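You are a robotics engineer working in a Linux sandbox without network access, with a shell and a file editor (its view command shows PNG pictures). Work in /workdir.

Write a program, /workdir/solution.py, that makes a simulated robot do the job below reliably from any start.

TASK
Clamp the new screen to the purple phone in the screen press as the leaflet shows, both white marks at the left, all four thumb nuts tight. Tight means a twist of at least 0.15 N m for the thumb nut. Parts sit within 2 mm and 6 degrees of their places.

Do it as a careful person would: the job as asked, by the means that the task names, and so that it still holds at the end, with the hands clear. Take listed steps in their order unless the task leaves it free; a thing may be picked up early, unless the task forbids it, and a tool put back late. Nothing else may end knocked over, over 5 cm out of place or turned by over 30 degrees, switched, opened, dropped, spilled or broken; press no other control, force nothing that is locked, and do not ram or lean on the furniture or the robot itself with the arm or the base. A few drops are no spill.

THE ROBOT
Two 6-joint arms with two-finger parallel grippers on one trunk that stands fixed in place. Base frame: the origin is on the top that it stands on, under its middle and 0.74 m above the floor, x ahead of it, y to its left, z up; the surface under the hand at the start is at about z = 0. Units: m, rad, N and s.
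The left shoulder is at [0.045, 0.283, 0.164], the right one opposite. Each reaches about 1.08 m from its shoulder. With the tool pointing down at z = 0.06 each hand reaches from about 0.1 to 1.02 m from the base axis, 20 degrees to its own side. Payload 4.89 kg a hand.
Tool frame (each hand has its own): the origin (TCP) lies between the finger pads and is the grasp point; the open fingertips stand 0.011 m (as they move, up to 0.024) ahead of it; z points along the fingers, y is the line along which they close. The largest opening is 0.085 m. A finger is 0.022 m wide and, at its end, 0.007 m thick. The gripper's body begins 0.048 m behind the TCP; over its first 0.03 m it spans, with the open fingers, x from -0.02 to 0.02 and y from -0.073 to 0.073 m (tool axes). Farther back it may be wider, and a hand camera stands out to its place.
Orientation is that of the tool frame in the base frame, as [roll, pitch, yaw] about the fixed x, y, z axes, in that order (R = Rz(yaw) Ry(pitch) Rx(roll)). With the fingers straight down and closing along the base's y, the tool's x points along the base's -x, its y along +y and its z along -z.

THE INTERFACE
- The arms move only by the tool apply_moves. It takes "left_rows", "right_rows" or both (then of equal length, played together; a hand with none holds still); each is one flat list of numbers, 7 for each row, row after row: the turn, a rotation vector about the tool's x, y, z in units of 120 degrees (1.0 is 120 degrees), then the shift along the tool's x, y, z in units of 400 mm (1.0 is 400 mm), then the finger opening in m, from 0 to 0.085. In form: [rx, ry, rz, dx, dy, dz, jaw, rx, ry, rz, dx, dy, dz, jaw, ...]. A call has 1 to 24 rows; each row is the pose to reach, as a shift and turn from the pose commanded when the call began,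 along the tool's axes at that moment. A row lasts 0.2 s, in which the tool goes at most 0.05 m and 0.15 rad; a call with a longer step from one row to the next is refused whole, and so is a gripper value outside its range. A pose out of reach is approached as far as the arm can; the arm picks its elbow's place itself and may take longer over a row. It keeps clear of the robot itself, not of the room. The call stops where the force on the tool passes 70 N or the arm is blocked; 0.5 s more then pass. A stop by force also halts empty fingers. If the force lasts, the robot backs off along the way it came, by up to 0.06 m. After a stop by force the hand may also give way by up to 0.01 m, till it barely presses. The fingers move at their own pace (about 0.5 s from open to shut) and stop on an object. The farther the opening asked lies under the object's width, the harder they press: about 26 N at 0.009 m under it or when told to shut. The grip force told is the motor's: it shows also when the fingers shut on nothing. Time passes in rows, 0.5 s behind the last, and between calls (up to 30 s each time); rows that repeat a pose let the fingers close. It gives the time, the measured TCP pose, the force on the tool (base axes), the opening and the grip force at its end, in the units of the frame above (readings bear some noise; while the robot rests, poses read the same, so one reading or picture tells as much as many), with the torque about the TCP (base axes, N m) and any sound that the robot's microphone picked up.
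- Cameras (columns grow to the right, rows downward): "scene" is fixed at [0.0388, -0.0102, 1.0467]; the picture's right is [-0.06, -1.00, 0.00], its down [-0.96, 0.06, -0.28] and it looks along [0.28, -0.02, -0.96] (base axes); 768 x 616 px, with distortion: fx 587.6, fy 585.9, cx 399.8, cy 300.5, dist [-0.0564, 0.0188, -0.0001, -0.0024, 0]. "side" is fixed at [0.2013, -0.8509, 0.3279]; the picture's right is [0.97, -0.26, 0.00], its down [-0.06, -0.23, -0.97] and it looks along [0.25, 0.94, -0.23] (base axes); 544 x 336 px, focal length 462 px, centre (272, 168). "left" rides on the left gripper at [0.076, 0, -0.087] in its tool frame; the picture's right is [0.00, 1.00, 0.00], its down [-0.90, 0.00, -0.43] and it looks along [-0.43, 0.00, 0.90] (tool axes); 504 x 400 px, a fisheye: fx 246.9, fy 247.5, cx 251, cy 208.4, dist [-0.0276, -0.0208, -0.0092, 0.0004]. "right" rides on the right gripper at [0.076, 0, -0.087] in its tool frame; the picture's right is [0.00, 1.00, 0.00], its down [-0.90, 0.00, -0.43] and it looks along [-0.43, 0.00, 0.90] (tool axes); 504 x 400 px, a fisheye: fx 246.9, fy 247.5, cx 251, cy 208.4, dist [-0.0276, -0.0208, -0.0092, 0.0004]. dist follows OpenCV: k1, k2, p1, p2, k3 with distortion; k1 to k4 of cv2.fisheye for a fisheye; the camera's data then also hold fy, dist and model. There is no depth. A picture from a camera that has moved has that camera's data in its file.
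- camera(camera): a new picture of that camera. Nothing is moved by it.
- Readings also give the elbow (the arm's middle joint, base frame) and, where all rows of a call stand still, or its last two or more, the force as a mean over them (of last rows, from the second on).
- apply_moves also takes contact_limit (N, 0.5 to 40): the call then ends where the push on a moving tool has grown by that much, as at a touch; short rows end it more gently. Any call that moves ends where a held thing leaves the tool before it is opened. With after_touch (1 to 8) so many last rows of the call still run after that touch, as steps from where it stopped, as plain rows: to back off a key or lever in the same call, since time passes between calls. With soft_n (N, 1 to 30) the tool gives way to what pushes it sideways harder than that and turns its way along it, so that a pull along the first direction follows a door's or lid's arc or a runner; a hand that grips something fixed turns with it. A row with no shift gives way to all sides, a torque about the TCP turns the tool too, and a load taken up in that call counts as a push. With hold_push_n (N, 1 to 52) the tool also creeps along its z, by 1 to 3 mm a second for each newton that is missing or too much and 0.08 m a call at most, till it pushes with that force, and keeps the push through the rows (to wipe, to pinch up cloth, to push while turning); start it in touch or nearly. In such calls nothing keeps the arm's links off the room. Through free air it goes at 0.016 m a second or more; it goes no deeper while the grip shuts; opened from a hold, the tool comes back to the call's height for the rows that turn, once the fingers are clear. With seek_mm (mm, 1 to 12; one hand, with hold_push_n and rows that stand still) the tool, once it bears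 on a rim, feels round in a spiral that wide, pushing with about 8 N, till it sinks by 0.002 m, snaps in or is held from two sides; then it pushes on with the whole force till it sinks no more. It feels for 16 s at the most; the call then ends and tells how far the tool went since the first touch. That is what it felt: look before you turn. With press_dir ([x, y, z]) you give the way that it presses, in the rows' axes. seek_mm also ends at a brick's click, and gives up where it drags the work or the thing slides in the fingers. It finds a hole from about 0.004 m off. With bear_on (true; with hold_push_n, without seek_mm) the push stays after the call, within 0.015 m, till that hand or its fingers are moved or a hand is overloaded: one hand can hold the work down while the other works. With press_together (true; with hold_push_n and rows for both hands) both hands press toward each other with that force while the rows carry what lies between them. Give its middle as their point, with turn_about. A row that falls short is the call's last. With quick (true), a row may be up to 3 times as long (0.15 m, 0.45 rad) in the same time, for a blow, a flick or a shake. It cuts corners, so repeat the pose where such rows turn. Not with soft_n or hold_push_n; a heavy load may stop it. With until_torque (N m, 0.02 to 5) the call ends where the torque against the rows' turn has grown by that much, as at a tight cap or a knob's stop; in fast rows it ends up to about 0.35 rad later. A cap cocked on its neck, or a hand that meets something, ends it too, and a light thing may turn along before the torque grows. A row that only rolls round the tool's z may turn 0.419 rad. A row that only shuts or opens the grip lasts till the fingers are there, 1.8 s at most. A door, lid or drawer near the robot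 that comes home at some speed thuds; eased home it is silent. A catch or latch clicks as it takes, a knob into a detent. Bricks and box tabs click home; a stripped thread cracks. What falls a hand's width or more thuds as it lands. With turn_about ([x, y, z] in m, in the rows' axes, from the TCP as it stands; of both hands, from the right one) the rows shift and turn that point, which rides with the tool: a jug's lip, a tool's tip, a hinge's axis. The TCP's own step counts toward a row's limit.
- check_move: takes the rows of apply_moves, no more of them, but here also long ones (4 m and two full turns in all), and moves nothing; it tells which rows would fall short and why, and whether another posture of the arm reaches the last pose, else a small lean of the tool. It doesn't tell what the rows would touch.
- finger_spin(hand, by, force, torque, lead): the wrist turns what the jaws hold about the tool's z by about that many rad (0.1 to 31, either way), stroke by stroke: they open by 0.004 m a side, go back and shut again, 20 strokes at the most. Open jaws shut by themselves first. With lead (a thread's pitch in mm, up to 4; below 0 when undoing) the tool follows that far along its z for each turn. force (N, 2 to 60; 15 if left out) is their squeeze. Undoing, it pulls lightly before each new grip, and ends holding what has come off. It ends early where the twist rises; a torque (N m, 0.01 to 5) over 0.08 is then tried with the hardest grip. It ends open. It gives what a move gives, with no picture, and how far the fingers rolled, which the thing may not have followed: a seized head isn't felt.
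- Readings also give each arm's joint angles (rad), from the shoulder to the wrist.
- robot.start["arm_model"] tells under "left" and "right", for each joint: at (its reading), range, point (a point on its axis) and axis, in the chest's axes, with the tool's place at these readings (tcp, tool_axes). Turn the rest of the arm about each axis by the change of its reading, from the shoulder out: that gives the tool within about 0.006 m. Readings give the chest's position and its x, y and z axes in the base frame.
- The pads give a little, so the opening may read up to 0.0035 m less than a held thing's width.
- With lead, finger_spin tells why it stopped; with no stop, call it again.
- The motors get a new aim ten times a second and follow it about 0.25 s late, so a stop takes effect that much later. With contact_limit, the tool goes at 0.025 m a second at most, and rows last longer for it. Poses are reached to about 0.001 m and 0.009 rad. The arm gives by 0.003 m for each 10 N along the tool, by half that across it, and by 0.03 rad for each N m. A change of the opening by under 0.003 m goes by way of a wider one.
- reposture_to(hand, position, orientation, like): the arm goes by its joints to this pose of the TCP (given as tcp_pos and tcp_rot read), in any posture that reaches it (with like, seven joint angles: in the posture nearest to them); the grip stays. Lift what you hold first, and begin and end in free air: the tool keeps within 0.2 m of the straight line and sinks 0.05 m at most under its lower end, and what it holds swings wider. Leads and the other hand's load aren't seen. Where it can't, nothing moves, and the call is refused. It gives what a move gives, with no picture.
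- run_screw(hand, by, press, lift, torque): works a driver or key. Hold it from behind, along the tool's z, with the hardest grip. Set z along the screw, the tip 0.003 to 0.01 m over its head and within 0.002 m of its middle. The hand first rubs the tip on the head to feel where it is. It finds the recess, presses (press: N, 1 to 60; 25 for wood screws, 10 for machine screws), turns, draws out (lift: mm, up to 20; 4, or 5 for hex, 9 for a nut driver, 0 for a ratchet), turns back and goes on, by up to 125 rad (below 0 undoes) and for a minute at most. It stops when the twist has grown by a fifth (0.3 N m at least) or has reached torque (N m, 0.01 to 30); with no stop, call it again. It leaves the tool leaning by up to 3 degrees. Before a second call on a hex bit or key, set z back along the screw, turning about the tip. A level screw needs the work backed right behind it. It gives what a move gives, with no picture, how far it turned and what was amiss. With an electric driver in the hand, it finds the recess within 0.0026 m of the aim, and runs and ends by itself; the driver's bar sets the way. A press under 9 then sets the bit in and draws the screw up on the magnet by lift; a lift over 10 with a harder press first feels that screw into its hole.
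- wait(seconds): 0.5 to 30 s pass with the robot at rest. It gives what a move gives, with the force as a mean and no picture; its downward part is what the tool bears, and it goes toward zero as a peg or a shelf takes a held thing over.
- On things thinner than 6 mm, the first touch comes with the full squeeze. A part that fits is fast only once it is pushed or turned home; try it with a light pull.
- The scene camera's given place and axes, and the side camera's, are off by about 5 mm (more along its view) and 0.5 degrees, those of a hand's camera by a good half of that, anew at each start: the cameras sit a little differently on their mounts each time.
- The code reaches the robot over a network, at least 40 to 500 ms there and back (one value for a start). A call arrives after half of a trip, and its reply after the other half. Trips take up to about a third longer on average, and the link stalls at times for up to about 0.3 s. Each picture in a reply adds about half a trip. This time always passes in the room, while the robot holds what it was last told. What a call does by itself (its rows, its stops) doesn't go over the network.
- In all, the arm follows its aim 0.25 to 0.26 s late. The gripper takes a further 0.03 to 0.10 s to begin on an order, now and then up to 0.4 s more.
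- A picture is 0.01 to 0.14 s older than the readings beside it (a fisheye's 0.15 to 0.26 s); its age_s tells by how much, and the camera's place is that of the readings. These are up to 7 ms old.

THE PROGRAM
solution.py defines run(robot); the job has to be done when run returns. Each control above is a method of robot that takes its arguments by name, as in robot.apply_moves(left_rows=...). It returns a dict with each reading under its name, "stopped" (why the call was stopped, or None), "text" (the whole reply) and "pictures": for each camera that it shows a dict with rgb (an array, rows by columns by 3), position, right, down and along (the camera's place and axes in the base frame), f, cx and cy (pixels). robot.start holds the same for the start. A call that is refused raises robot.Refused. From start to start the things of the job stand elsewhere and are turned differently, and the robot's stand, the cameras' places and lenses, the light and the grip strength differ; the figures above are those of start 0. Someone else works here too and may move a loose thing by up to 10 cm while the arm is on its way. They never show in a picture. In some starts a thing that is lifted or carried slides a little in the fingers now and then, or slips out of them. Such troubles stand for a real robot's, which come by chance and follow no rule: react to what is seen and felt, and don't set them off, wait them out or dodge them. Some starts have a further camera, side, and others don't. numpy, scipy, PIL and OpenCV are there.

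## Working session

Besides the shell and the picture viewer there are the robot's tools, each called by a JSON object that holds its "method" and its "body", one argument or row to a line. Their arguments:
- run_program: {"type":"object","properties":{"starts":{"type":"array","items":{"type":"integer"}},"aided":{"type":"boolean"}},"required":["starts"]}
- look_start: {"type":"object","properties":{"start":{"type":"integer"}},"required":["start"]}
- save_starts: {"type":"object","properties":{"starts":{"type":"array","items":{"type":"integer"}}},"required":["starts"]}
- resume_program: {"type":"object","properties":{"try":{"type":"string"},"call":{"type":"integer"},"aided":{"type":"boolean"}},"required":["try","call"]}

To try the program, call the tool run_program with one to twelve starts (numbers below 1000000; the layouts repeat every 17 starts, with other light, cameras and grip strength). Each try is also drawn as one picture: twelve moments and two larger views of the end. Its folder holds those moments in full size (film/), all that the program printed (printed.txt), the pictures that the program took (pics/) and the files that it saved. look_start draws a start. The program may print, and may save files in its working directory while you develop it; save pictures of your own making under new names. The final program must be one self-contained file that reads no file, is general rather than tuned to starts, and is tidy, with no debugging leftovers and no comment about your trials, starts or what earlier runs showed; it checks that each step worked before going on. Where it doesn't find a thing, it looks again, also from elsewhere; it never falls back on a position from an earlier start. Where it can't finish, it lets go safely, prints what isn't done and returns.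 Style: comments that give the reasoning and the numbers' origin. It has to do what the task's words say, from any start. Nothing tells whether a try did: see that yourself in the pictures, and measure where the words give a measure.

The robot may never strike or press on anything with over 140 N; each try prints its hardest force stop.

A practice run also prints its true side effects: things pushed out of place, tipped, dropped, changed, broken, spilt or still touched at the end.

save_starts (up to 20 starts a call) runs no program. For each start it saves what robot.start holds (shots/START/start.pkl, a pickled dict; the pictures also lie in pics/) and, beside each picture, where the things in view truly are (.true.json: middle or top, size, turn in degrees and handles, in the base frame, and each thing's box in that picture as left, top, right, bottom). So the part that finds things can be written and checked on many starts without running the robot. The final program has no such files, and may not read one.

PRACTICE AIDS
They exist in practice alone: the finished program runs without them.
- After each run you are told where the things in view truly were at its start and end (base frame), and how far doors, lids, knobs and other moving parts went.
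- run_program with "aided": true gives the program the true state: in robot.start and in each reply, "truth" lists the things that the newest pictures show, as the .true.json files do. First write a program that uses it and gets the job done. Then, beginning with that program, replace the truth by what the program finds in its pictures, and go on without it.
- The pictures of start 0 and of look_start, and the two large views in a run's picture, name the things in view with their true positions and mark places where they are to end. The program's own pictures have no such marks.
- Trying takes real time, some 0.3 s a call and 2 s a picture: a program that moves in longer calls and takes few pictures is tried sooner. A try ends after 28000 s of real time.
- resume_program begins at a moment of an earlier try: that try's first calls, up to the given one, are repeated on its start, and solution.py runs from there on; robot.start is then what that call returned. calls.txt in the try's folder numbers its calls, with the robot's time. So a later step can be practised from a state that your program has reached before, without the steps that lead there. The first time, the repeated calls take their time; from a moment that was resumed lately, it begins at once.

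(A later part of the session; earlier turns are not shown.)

```bash
cd /workdir && cat mont.py; sed -n 1,80p solution.py; grep -n "^def \|^class \|^    def " solution.py
```

```text
import sys, cv2, numpy as np
# usage: mont.py out cols scale rot files...
out, cols, sc, rot = sys.argv[1], int(sys.argv[2]), float(sys.argv[3]), int(sys.argv[4])
ims=[]
for f in sys.argv[5:]:
    im=cv2.imread(f)
    if rot: im=cv2.rotate(im,cv2.ROTATE_180)
    im=cv2.resize(im,None,fx=sc,fy=sc,interpolation=cv2.INTER_CUBIC if sc>1 else cv2.INTER_AREA)
    cv2.putText(im,f.split('/')[-1][:-4],(3,14),0,0.5,(0,255,255),1)
    ims.append(im)
h=max(i.shape[0] for i in ims); w=max(i.shape[1] for i in ims)
ims=[cv2.copyMakeBorder(i,0,h-i.shape[0],0,w-i.shape[1],0) for i in ims]
while len(ims)%cols: ims.append(ims[0]*0)
cv2.imwrite(out,np.vstack([np.hstack(ims[k:k+cols]) for k in range(0,len(ims),cols)]))
"""Clamp the new screen to the phone in the screen press."""
import itertools
import re
from collections import namedtuple
from contextlib import contextmanager, suppress

import cv2
import numpy as np
from scipy.ndimage import map_coordinates
from scipy.sparse.csgraph import dijkstra
from scipy.spatial.transform import Rotation


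# --------------------------------------------------------------------------------------
# The kit. Sizes are in metres, measured in close pictures and by touch. A part's frame has
# its origin in the middle of its underside and x along its length.
# --------------------------------------------------------------------------------------
SIZE = {'press': (0.176, 0.124, 0.014), 'mat': (0.180, 0.160, 0.003),
        'phone': (0.132, 0.060, 0.008), 'screen': (0.128, 0.056, 0.002),
        'pad': (0.131, 0.059, 0.004), 'plate': (0.131, 0.059, 0.008),
        'bar': (0.112, 0.018, 0.010), 'buffer': (0.018, 0.018, 0.010),
        'nut': (0.025, 0.025, 0.014)}
NUT_HUB, HUB_RADIUS = 0.0045, 0.008                 # a nut's wheel stands this high on its hub
RADIUS = {'buffer': 0.0087, 'nut': 0.0124}          # as their edges show
SLABS = ('phone', 'screen', 'pad', 'plate')         # the leaflet's steps 2 to 5
MARKED = ('phone', 'screen')
RINGS = ('buffer', 'nut')
COUNT = {'press': 1, 'phone': 1, 'screen': 1, 'pad': 1, 'plate': 1, 'bar': 2, 'buffer': 4, 'nut': 4}
MAT_OFFSET = 0.235                                  # of each mat from the middle between them
RISER, RISER_OFFSET = (0.044, 0.110, 0.012), 0.047  # two blocks on each mat carry the slabs

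# In the press's frame its label runs along the edge at -y, so the white marks belong at -x.
STUDS = [(x, y) for x in (-0.036, 0.036) for y in (-0.046, 0.046)]
STUD_TOP = 0.064
NEST_INNER, NEST_OUTER, NEST_ARM_END, NEST_TOP = (0.0665, 0.0305), (0.0765, 0.0384), 0.050, 0.032
# Height of each part's underside in the finished stack.
SEAT = {'phone': 0.014, 'screen': 0.021, 'pad': 0.023, 'plate': 0.027, 'bar': 0.035,
        'buffer': 0.045, 'nut': 0.055}

# The leaflet's sheet, from the middle of its lower edge: half width, lean back and height.
LEAFLET_HALF, LEAFLET_DEPTH, LEAFLET_TOP = 0.212, 0.150, 0.270

# What isn't part of the job keeps its place by the mats: ranges of x and y from the middle
# between the mats, and heights.
FURNITURE = {'left wall': ((-1.5, 1.0), (0.60, 1.2), 2.0), 'back wall': ((0.415, 1.0), (-2.0, 2.0), 2.0),
             'cup': ((0.285, 0.390), (-0.425, -0.320), 0.125), 'bottle': ((0.275, 0.355), (0.46, 0.54), 0.21),
             'other kit, small parts': ((-0.10, 0.14), (-0.58, -0.43), 0.03),
             'other kit, posts': ((-0.045, 0.05), (-0.465, -0.44), 0.085),
             'other kit, tall parts': ((-0.11, 0.165), (-1.2, -0.505), 0.21),
             'other kit, leaflet': ((0.18, 0.42), (-1.2, -0.66), 0.29)}
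WORKTOP = (-0.37, 0.40), (-0.43, 0.58)              # where loose parts may lie, likewise


# --------------------------------------------------------------------------------------
# Geometry
# --------------------------------------------------------------------------------------
UP = np.array([0.0, 0.0, 1.0])


def wrap(angle, period=2 * np.pi):
    return (angle + period / 2) % period - period / 2


def turn(vector):
    """Rotation matrix of a rotation vector."""
    return cv2.Rodrigues(np.asarray(vector, float))[0]


def turn_of(matrix):
    """Rotation vector of a rotation matrix."""
    return Rotation.from_matrix(matrix).as_rotvec()


class Pose:
    """A place p and axes R (columns) in some frame."""

    def __init__(self, p, R=None):
        self.p = np.array(p, float)
        self.R = np.eye(3) if R is None else R

60:def wrap(angle, period=2 * np.pi):
64:def turn(vector):
69:def turn_of(matrix):
74:class Pose:
77:    def __init__(self, p, R=None):
82:    def flat(x, y, z=0.0, yaw=0.0):
86:    def yaw(self):
89:    def __matmul__(self, other):
92:    def inverse(self):
95:    def out(self, points):
98:    def into(self, points):
101:    def moved(self, shift):
104:    def nudged(self, step):
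108:    def apart(self, other):
116:def rolled(angle):
120:def middle(kind, pose):
124:def tool_axes(heading, lean=0.0, roll=0.0):
131:def tip_reach(opening):
149:def chain(start, end, radius, count):
160:def hand_balls(opening):
174:class Linkage:
180:    def __init__(self, side):
184:    def config(self, pose):
199:    def frames(self, configs):
211:    def pose(self, config):
215:    def joints(self, configs):
223:    def excess(self, configs):
228:    def balls(self, configs, carried):
250:def ball_gap(centres, radii, others, other_radii):
260:def ramp(value, low, high):
264:def corners(*values):
273:def finger_solids(opening):
286:class View:
290:    def __init__(self, picture, arm=None, tool=None):
306:    def pose(self):
309:    def pixels(self, local):
327:    def project(self, points):
330:    def grain(self, point):
335:    def lowered(self, pose, foot, height):
340:    def shows(self, pixels, hidden=None):
347:    def masked(self, solids, hidden=None):
359:    def balance(self, beige=None):
377:    def sample(self, points, hidden=None):
384:    def patch(self, frame, x, y, z):
393:def colour_maps(tone):
410:def outside(x, y, kind):
418:def pattern(kind, x, y):
437:def match(view, kind, xs, ys, foot, hidden=None, least=0.5):
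480:def mark_contrast(view, pose, kind):
493:def tell_slab(view, pose):
514:def label_contrast(view, press):
528:def find_leaflet(views, bench):
566:def side(start, end, count):
572:def rectangle(length, width, trim, spacing, x=0.0):
579:def circle(radius, count, x=0.0, span=(0, 2 * np.pi)):
585:def outline(kind, count):
597:def edges_of(kind, eye):
600:    def edge(rim, top, mix, foot=None):
647:def edge_offsets(view, local, rows, hidden, reach):
674:def fit_edges(kind, views, place, spread, hidden, reaches):
707:def measure(views, kind, guess, spread=LYING, hidden=None, reaches=(8, 5, 3, 2, 2)):
714:def calibrate(arm, views, press):
717:    def place(view, x):
729:def likeness(view, kind):
741:def silhouette_fit(kind, view, like, smooth, centres, axes, margin):
747:    def pixels(local):
774:def search(kind, views, centre, radius):
810:def guesses(kind, rough, ground):
834:def pin_down(kind, views, rough, ground):
837:    def best(model, ways, reaches):
849:def flipped(kind, pose):
854:def marked_way(kind, views, pose):
871:class Trouble(Exception):
875:class Impasse(Trouble):
879:class Box:
882:    def __init__(self, frame, xs, ys, zs):
889:    def standing(frame, size):
892:    def distance(self, points):
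897:class Part:
898:    def __init__(self, kind, pose, score=0.0, grain=np.inf):
906:    def box(self):
910:class Bench:
911:    def __init__(self, frame, leaflet):
922:    def place(self, frame):
930:    def missing(self, kind):
933:    def seats(self, kind):
942:    def press_boxes(self, studs=True):
951:    def low_things(self, but=None):
954:    def ground(self, point):
960:    def straddles(self, part):
965:    def region(self, centre=None, radius=np.inf):
971:    def clutter_mask(self, view):
974:    def spot_press(self, view, centre=None, radius=np.inf, hidden=None):
979:    def notice(self, view, centre=None, radius=np.inf):
1020:class Arm:
1021:    def __init__(self, robot, side):
1030:    def read(self, reply):
1038:    def config(self):
1042:    def holding(self):
1045:    def play(self, poses, **options):
1059:    def send(self, poses, **options):
1067:    def line_to(self, goal, stride=0.02):
1073:    def slide(self, goal, stride=0.02, **options):
1076:    def settle(self, goal, within=0.0007):
1084:    def towards(self, goal, gain=1.0):
1091:    def set_jaws(self, opening):
1095:    def rest(self):
1112:def upright(roll):
1118:def carried(opening, load=None):
1128:def repeats(records, arm, pose, distance, angle):
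1134:class Planner:
1135:    def __init__(self, bench, arms):
1139:    def other(self, arm):
1143:    def hand(arm):
1146:    def body(self, arm):
1150:    def margins(self, arm, configs, hand, both=False):
1172:    def slack(self, arm, configs, hand, both=False):
1175:    def cost(self, arm, poses, opening, gap=np.inf, load=None):
1195:    def line(arm, start, end):
1207:    def passable(self, arm, start, end, hand, both):
1219:    def route(self, arm, goal, both):
1255:    def follow(self, arm, route):
1267:    def refuges(self, arm, centres, radii):
1283:    def stand_aside(self, arm, centres, radii):
1293:    def swept(self, arm, route, then=()):
1299:    def travel(self, arm, pose, then=()):
1342:def opening_for(kind):
1346:def span(kind, hold):
1351:def leans_for(part):
1356:def holds(kind, lean):
1367:def askew_axes(part):
1381:def righting(kind, up):
1392:def alike(kind, pose):
1398:def steepest(axes):
1404:def headroom(pose, load=None):
1410:def way_up(pose, direction=UP, load=None):
1416:def all_round(pose):
1421:def hand_gap(places, axes, opening, boxes):
1429:class Chooser:
1432:    def __init__(self, bench, planner):
1436:    def above(self, foot, but=None):
1441:    def trying(self, arm, pose):
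1449:    def failures(self, arm, pose):
1452:    def pick_cost(self, arm, part, hold, low):
1461:    def place_cost(self, arm, load, pose, low):
1465:    def placing(self, arm, load, seats):
1473:    def picking(self, part, seats, choices=None):
1491:    def rescuing(self, part):
1523:    def dragging(self, part):
1552:    def resting_place(self, arm, seats):
1591:    def viewpoints(self, point, distance, arms):
1600:    def stations(self, spot, arm):
1624:def held_pose(view, kind, guess, carried):
1629:    def fit(spread, reaches):
1641:class Cameras:
1642:    def __init__(self, robot, arms):
1648:    def view(self, name, picture):
1662:    def look(self, name):
1666:    def find_bench(self, views):
1683:class Lookout:
1686:    def __init__(self, cameras, chooser):
1693:    def spots(self, near):
1699:    def inwards(self, spot):
1703:    def sweep(self, near):
1714:    def circle(self, stations):
1722:    def surround(self, spot):
1732:    def find_press(self, views):
1741:    def press_near(self, view, hidden=None):
1747:    def track_press(self, view, load=None):
1764:    def calibrate(self, arm):
1786:    def sightings(self, kind, near):
1803:    def doubt(self, kind, spot):
1808:    def candidate(self, kind):
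1823:    def locate(self, arm, part):
1839:    def recognise(self, kind, views, spot):
1865:    def examine(self, kind, spot):
1895:    def note_load(self, arm):
1909:    def check_load(self, arm):
1919:    def seated(self, views, part):
1936:    def verify(self, arm, part):
1973:class Job:
1974:    def __init__(self, robot):
1981:    def survey(self):
2001:    def persist(self, step, *arguments):
2014:    def rise(arm):
2021:    def let_go(self, arm):
2026:    def work_free(self, arm):
2036:    def recover(self):
2052:    def face_press(self):
2065:    def turn_press(self, centre, angle):
2112:    def go_down(self, arm, goal, height, out=UP):
2126:    def touch_down(arm, goal, beyond):
2132:    def drag(self, part):
2149:    def reach_for(self, kind):
2175:    def pick(self, part, grip):
2206:    def seats(self, kind):
2209:    def carry(self, arm, seat, spins=False):
2214:    def hover(arm, seat, height, within):
2222:    def lower(arm, seat):
2230:    def feel(arm, seat):
2235:    def set_down(self, arm):
2248:    def insert(self, arm, seat):
2265:    def fit(self, kind):
2292:    def stand_over(self, part):
2306:    def confirm(self):
2322:    def fitted(self, kind, spot):
2329:    def centre_screen(self):
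2349:    def spin(self, arm, angle, torque):
2365:    def run_down(self, arm, height):
2371:    def tighten(self, seat, torque):
2382:    def tighten_all(self):
2393:    def withdraw(self):
2409:    def undone(self):
2414:    def work(self):
2427:def run(robot):
```

```bash
cd /workdir && P=runs/030_start140/pics; python3 mont.py tmp/a.png 3 1.2 0 $P/275_left.png $P/324_left.png $P/356_left.png $P/387_left.png $P/359_left.png $P/439_left.png; P=runs/030_start143/pics; python3 mont.py tmp/b.png 3 1.2 0 $P/259_left.png $P/285_left.png $P/310_left.png $P/334_left.png $P/363_left.png $P/391_left.png; ls runs/030_start140/pics | head -5
```

```text
000_left.json
000_left.png
000_right.json
000_right.png
000_scene.json
```

View /workdir/tmp/a.png

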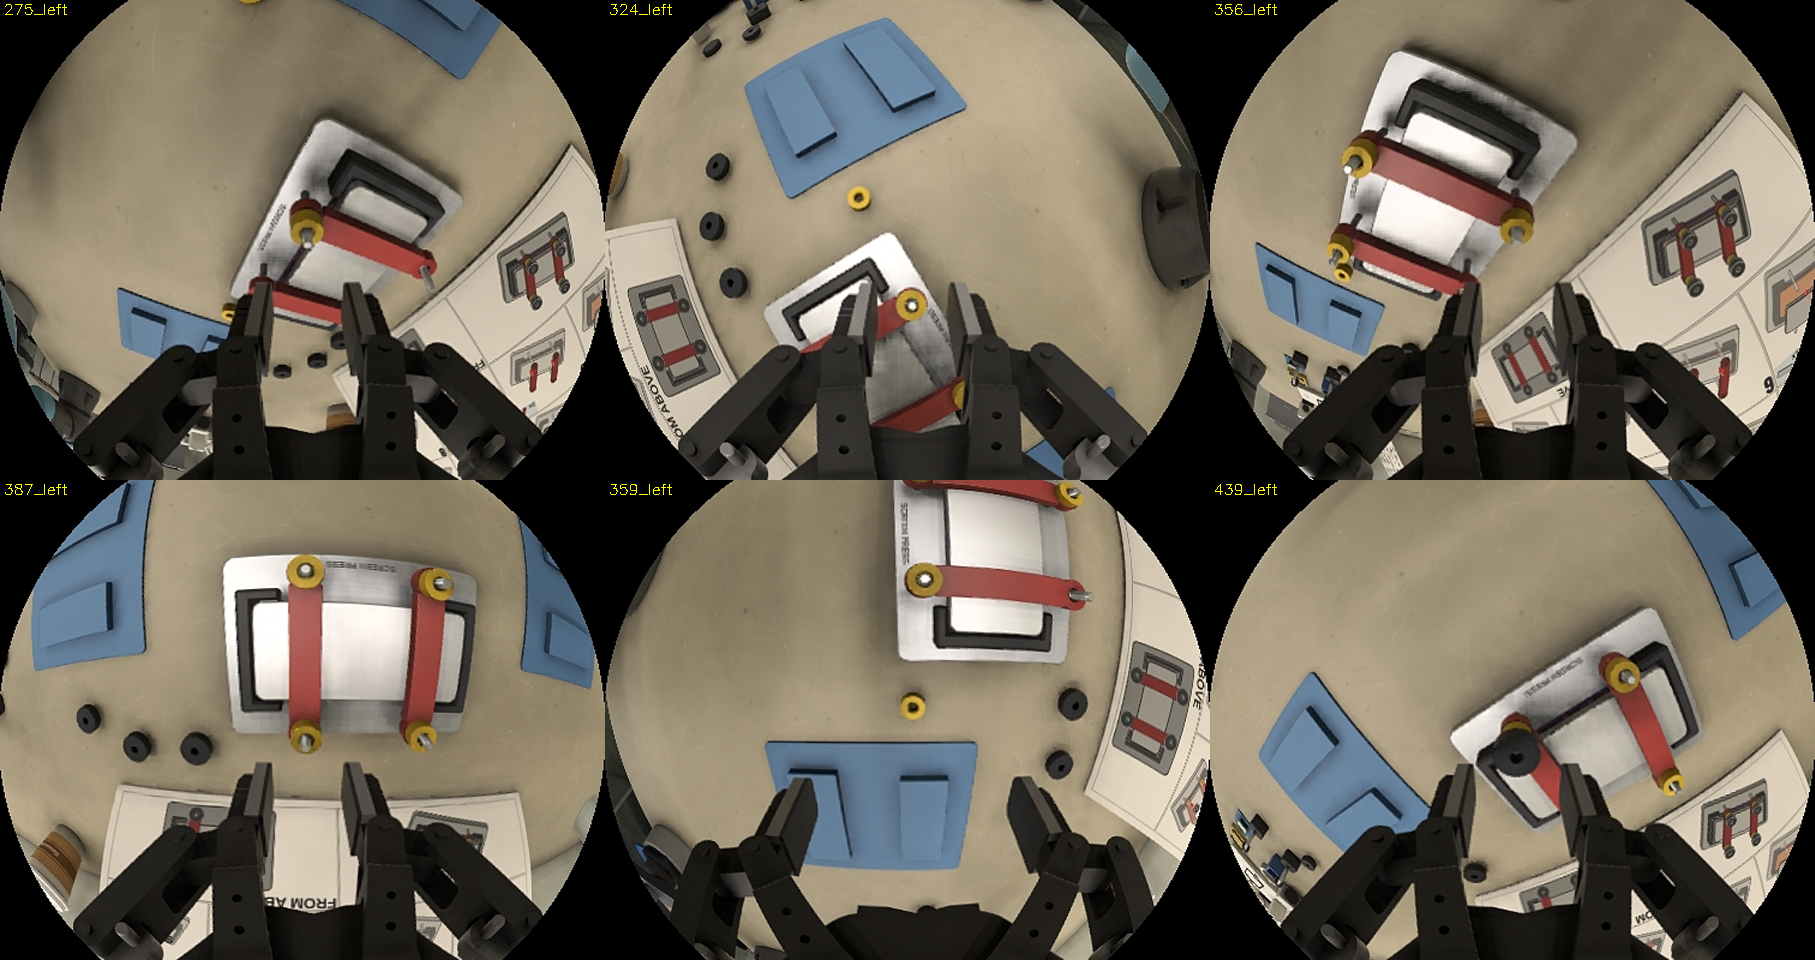

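View /workdir/tmp/b.png

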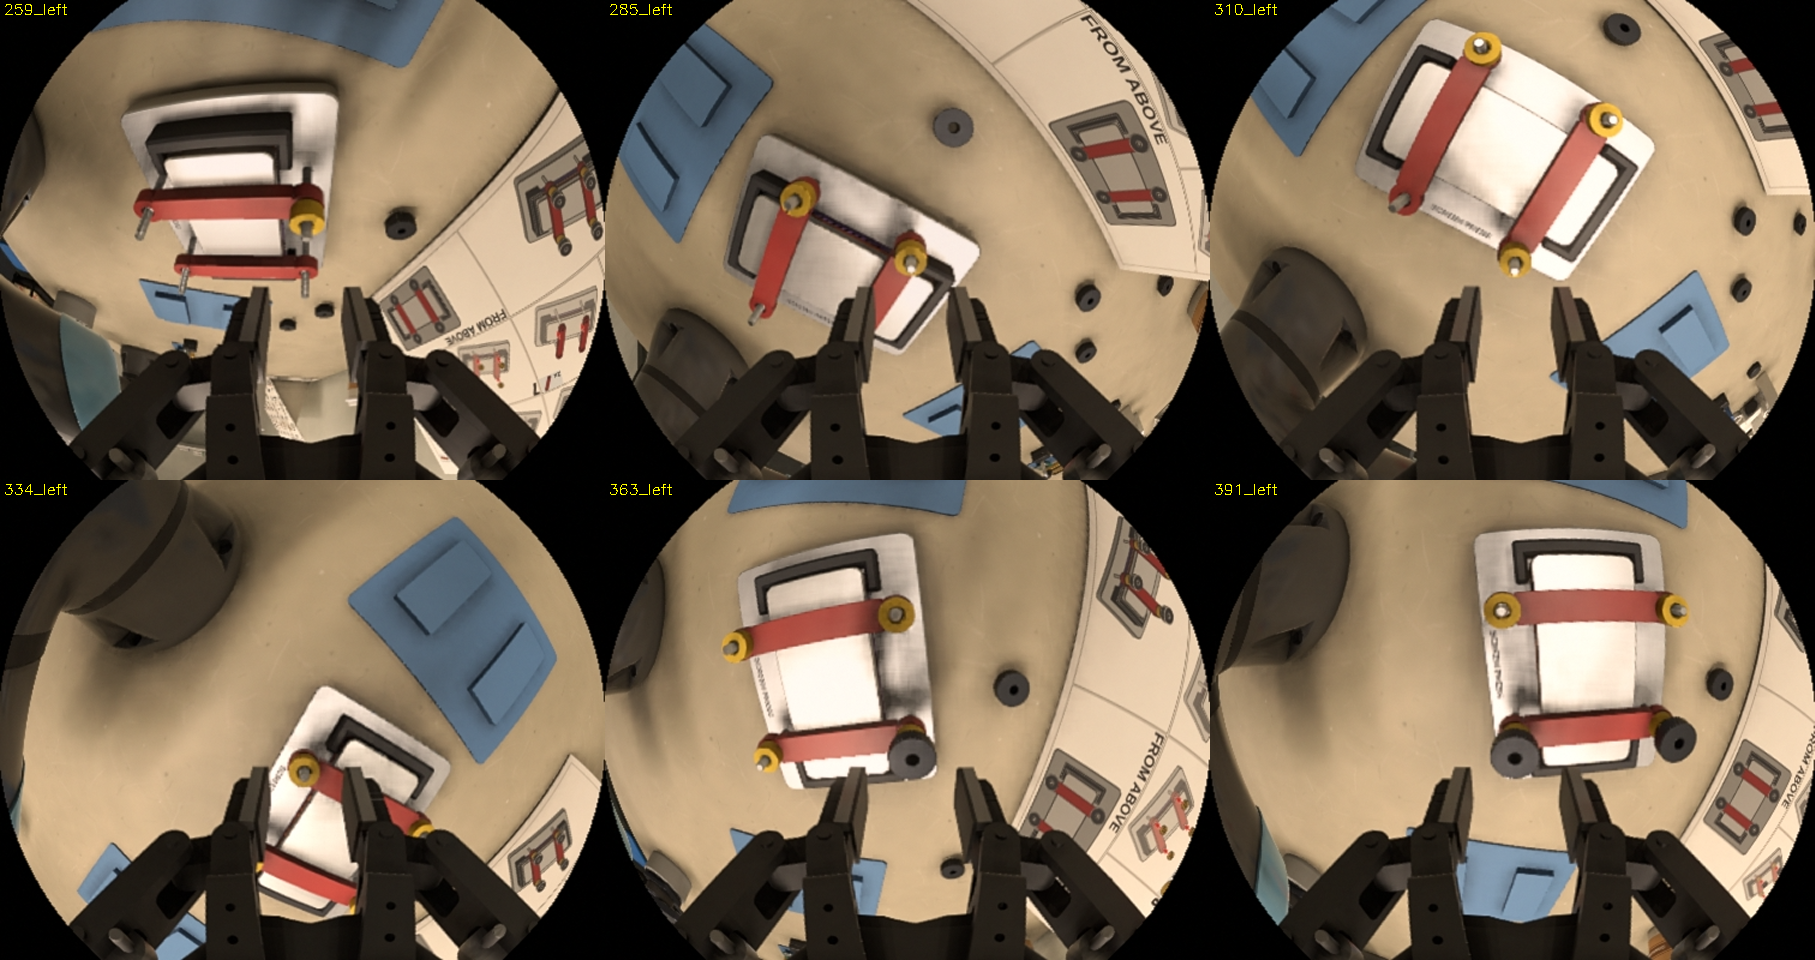

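```bash
cd /workdir && for r in runs/030_*; do echo "== $r $(cmp -s $r/solution.py solution.py && echo same-file)"; cat $r/printed.txt; done; python3 -m py_compile solution.py && echo compiles; grep -n "open(\|imread\|imwrite\|pickle\|truth\|np\.load\|np\.save" solution.py; sed -n 2052,2066p solution.py; sed -n 2349,2435p solution.py
```

```text
== runs/030_start136 same-file
Done: the press is filled, and each nut stands a twist of 0.19 N m.
== runs/030_start137 same-file
Done: the press is filled, and each nut stands a twist of 0.19 N m.
== runs/030_start139 same-file
Trouble: the pad slipped out of the fingers
Done: the press is filled, and each nut stands a twist of 0.19 N m.
== runs/030_start140 same-file
Trouble: the fingers shut to 0.0001 m, which is not the width of the buffer
Done: the press is filled, and each nut stands a twist of 0.19 N m.
== runs/030_start141 same-file
Trouble: the bar was gripped far off its middle
Trouble: the bar was gripped far off its middle
Trouble: the bar slipped out of the fingers
Done: the press is filled, and each nut stands a twist of 0.19 N m.
== runs/030_start142 same-file
Done: the press is filled, and each nut stands a twist of 0.19 N m.
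== runs/030_start143 same-file
Done: the press is filled, and each nut stands a twist of 0.19 N m.
== runs/030_start145 same-file
Done: the press is filled, and each nut stands a twist of 0.19 N m.
== runs/030_start147 same-file
Trouble: the nut slipped out of the fingers
Done: the press is filled, and each nut stands a twist of 0.19 N m.
== runs/030_start149 same-file
Trouble: the plate slipped out of the fingers
Trouble: the plate is in its place after all
Done: the press is filled, and each nut stands a twist of 0.19 N m.
== runs/030_start151 same-file
Done: the press is filled, and each nut stands a twist of 0.19 N m.
== runs/030_start152 same-file
Done: the press is filled, and each nut stands a twist of 0.19 N m.
compiles
    def face_press(self):
        """Turn the press if its label doesn't face the robot: the leaflet's left and the robot's
        left are then the same."""
        if not self.lookout.label_known:
            raise Trouble('no camera gets near enough to the press')
        centre = self.bench.press.p
        for _ in range(4):
            angle = wrap(FACING - self.bench.press.yaw)
            if abs(angle) < np.pi / 4:
                return
            self.turn_press(centre, angle if abs(angle) < 1.8 else angle / 2)
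        raise Trouble("the press doesn't turn")

    def turn_press(self, centre, angle):
        """Hold one end of the nest and turn the press flat on the bench (lifted, it would sag in
    def spin(self, arm, angle, torque):
        """Turn the nut between the fingers clockwise by this angle, or till it takes this twist.
        Gives how far the fingers went, and the twist that stopped them (0 if none did)."""
        arm.load, arm.opening, total = None, opening_for('nut'), 0.0
        for _ in range(3):                          # a call lasts for about three turns
            reply = arm.read(self.robot.finger_spin(hand=arm.side, by=angle - total, torque=torque, lead=PITCH))
            total, why = total + reply['fingers rolled'], reply['stopped']
            if why or total > angle - 1:
                break
        if not why or 'twist' in why:
            return total, torque if why else 0.0
        slipped = re.search(r'too hard.* (\d+\.\d+) N m', why)
        if not slipped:
            raise Trouble(f'turning a nut was stopped ({why})')
        return total, float(slipped[1])

    def run_down(self, arm, height):
        """Spin a nut down from this height to just over its buffer. Tightened alone, it would
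        lever the bar's other end up so far that no nut could be started there."""
        self.spin(arm, 2 * np.pi * (height - RUN_DOWN) * 1000 / PITCH, STAGES[0])
        self.rise(arm)

    def tighten(self, seat, torque):
        """Twist a nut to the torque. Gives the angle that this took and the twist reached."""
        nut = self.fitted('nut', seat)
        arm, hold = self.stand_over(nut)
        self.go_down(arm, self.bench.press @ nut.pose.moved(0.0005 * UP) @ hold, 0.016)
        angle, twist = self.spin(arm, 24, torque)
        self.rise(arm)
        if not twist or twist < TIGHT < torque:
            raise Trouble("a nut doesn't get tight")
        return angle, twist

    def tighten_all(self):
        """Crosswise and by stages, so that the screen is pressed evenly. Tightening one nut
        eases others, so up to three more rounds follow, till none of them turns any more. Gives
        the least twist that a nut then stood."""
        seats = [Pose.flat(*STUDS[k], SEAT['nut']) for k in (0, 3, 1, 2)]
        for torque in STAGES + (PROOF,) * 3:
            angles, twists = zip(*[self.persist(self.tighten, seat, torque) for seat in seats])
            if torque == PROOF and max(angles) < FAST_ANGLE:
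                return min(twists)
        raise Trouble('a nut still turns, or the fingers slip on it')

    def withdraw(self):
        """End with both hands empty and well over the bench. A part that can't be taken to a
        bare spot is set down straight below."""
        with suppress(Trouble, self.robot.Refused):
            if self.lookout:
                self.recover()
        for arm in self.arms:
            held, arm.load = arm.load, None
            with suppress(Trouble, self.robot.Refused):
                if held:
                    arm.slide(Pose(arm.tool.p * [1, 1, 0], arm.tool.R), 0.005, contact_limit=4)
                    arm.set_jaws(opening_for(held.kind))
                self.rise(arm)
                if arm.tool.p[2] < 0.2:
                    arm.slide(arm.tool.moved(0.06 * UP), contact_limit=10)

    def undone(self):
        left = [f'fit the {kind} ({self.bench.missing(kind) if self.bench else COUNT[kind]} to go)'
                for kind in ORDER if not self.bench or self.bench.missing(kind)]
        return left + ['tighten the nuts']

    def work(self):
        self.survey()
        for arm in self.arms:
            self.persist(self.lookout.calibrate, arm)
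        self.persist(self.face_press)
        for kind in ORDER:
            while self.bench.missing(kind):
                self.persist(self.fit, kind)
            if kind == 'screen':
                self.persist(self.centre_screen)
        return self.tighten_all()


def run(robot):
    job = Job(robot)
    try:
        twist = job.work()
        print(f'Done: the press is filled, and each nut stands a twist of {twist:.2f} N m.')
    except (Trouble, robot.Refused) as trouble:
        print(f'Giving up: {trouble}. Not done: {", ".join(job.undone())}.')
    finally:
        job.withdraw()
```

```bash
cd /workdir && ls runs/030_start140/film | head -20; python3 - <<'E'
import cv2
im=cv2.imread('runs/030_start140/pics/000_scene.png')
c=im[160:540,10:260]
c=cv2.rotate(c,cv2.ROTATE_90_CLOCKWISE)
cv2.imwrite('tmp/c.png',cv2.resize(c,None,fx=4,fy=4,interpolation=cv2.INTER_CUBIC))
E
```

```text
00_0s.png
01_48s.png
02_101s.png
03_154s.png
04_218s.png
05_303s.png
06_472s.png
07_703s.png
08_961s.png
09_1126s.png
10_1506s.png
11_1730s.png
```

View /workdir/tmp/c.png

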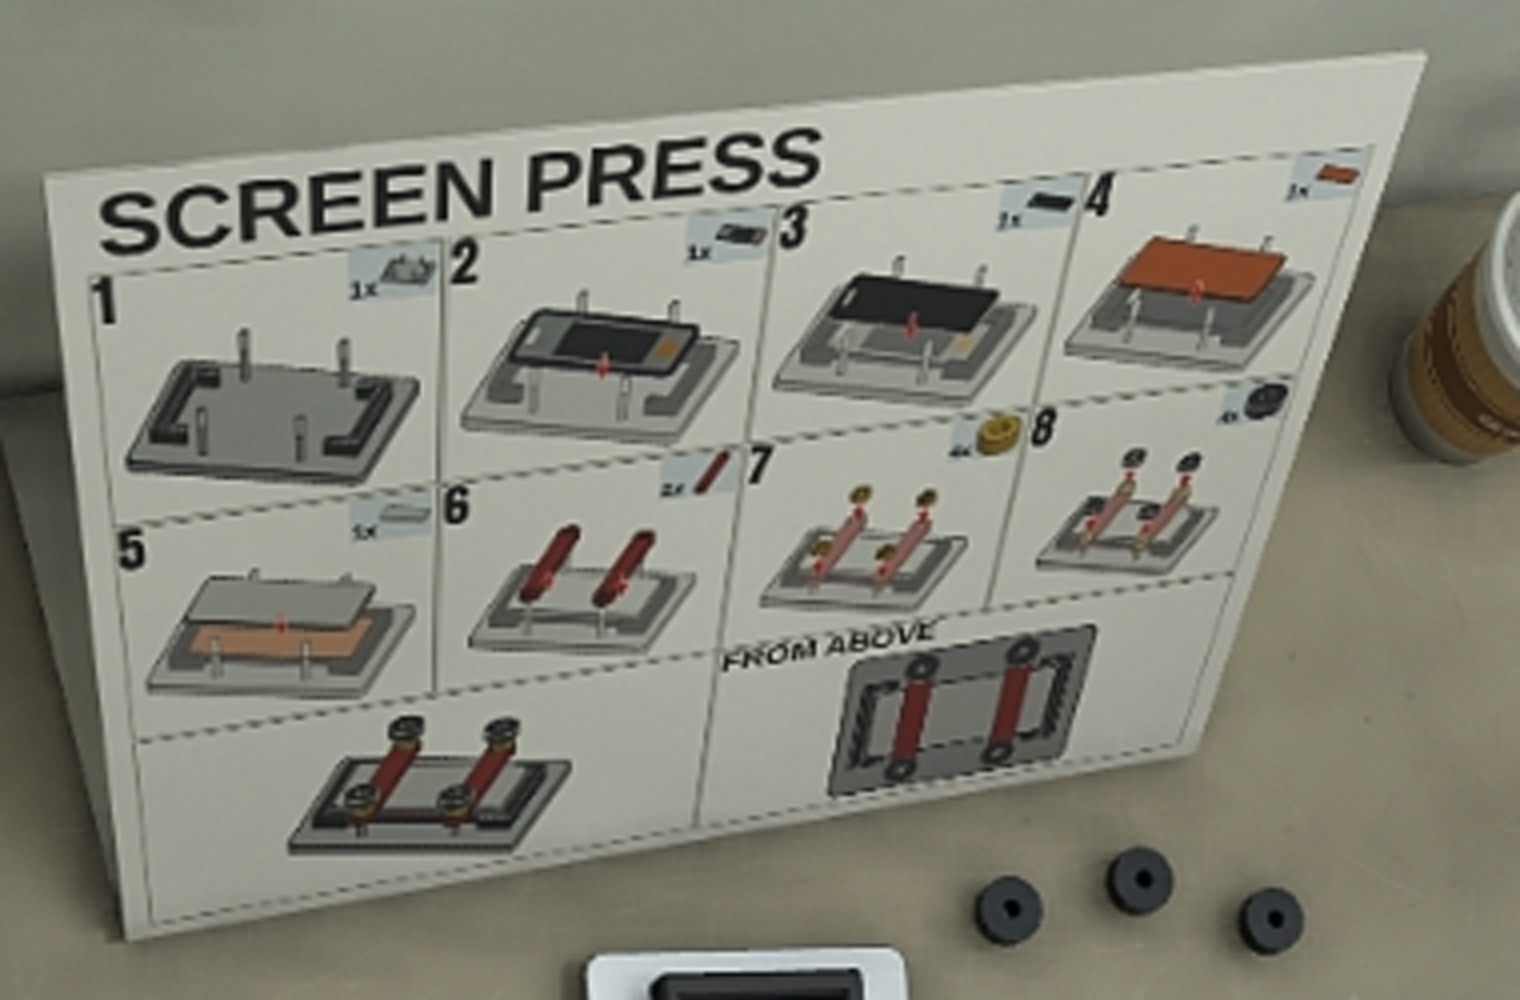

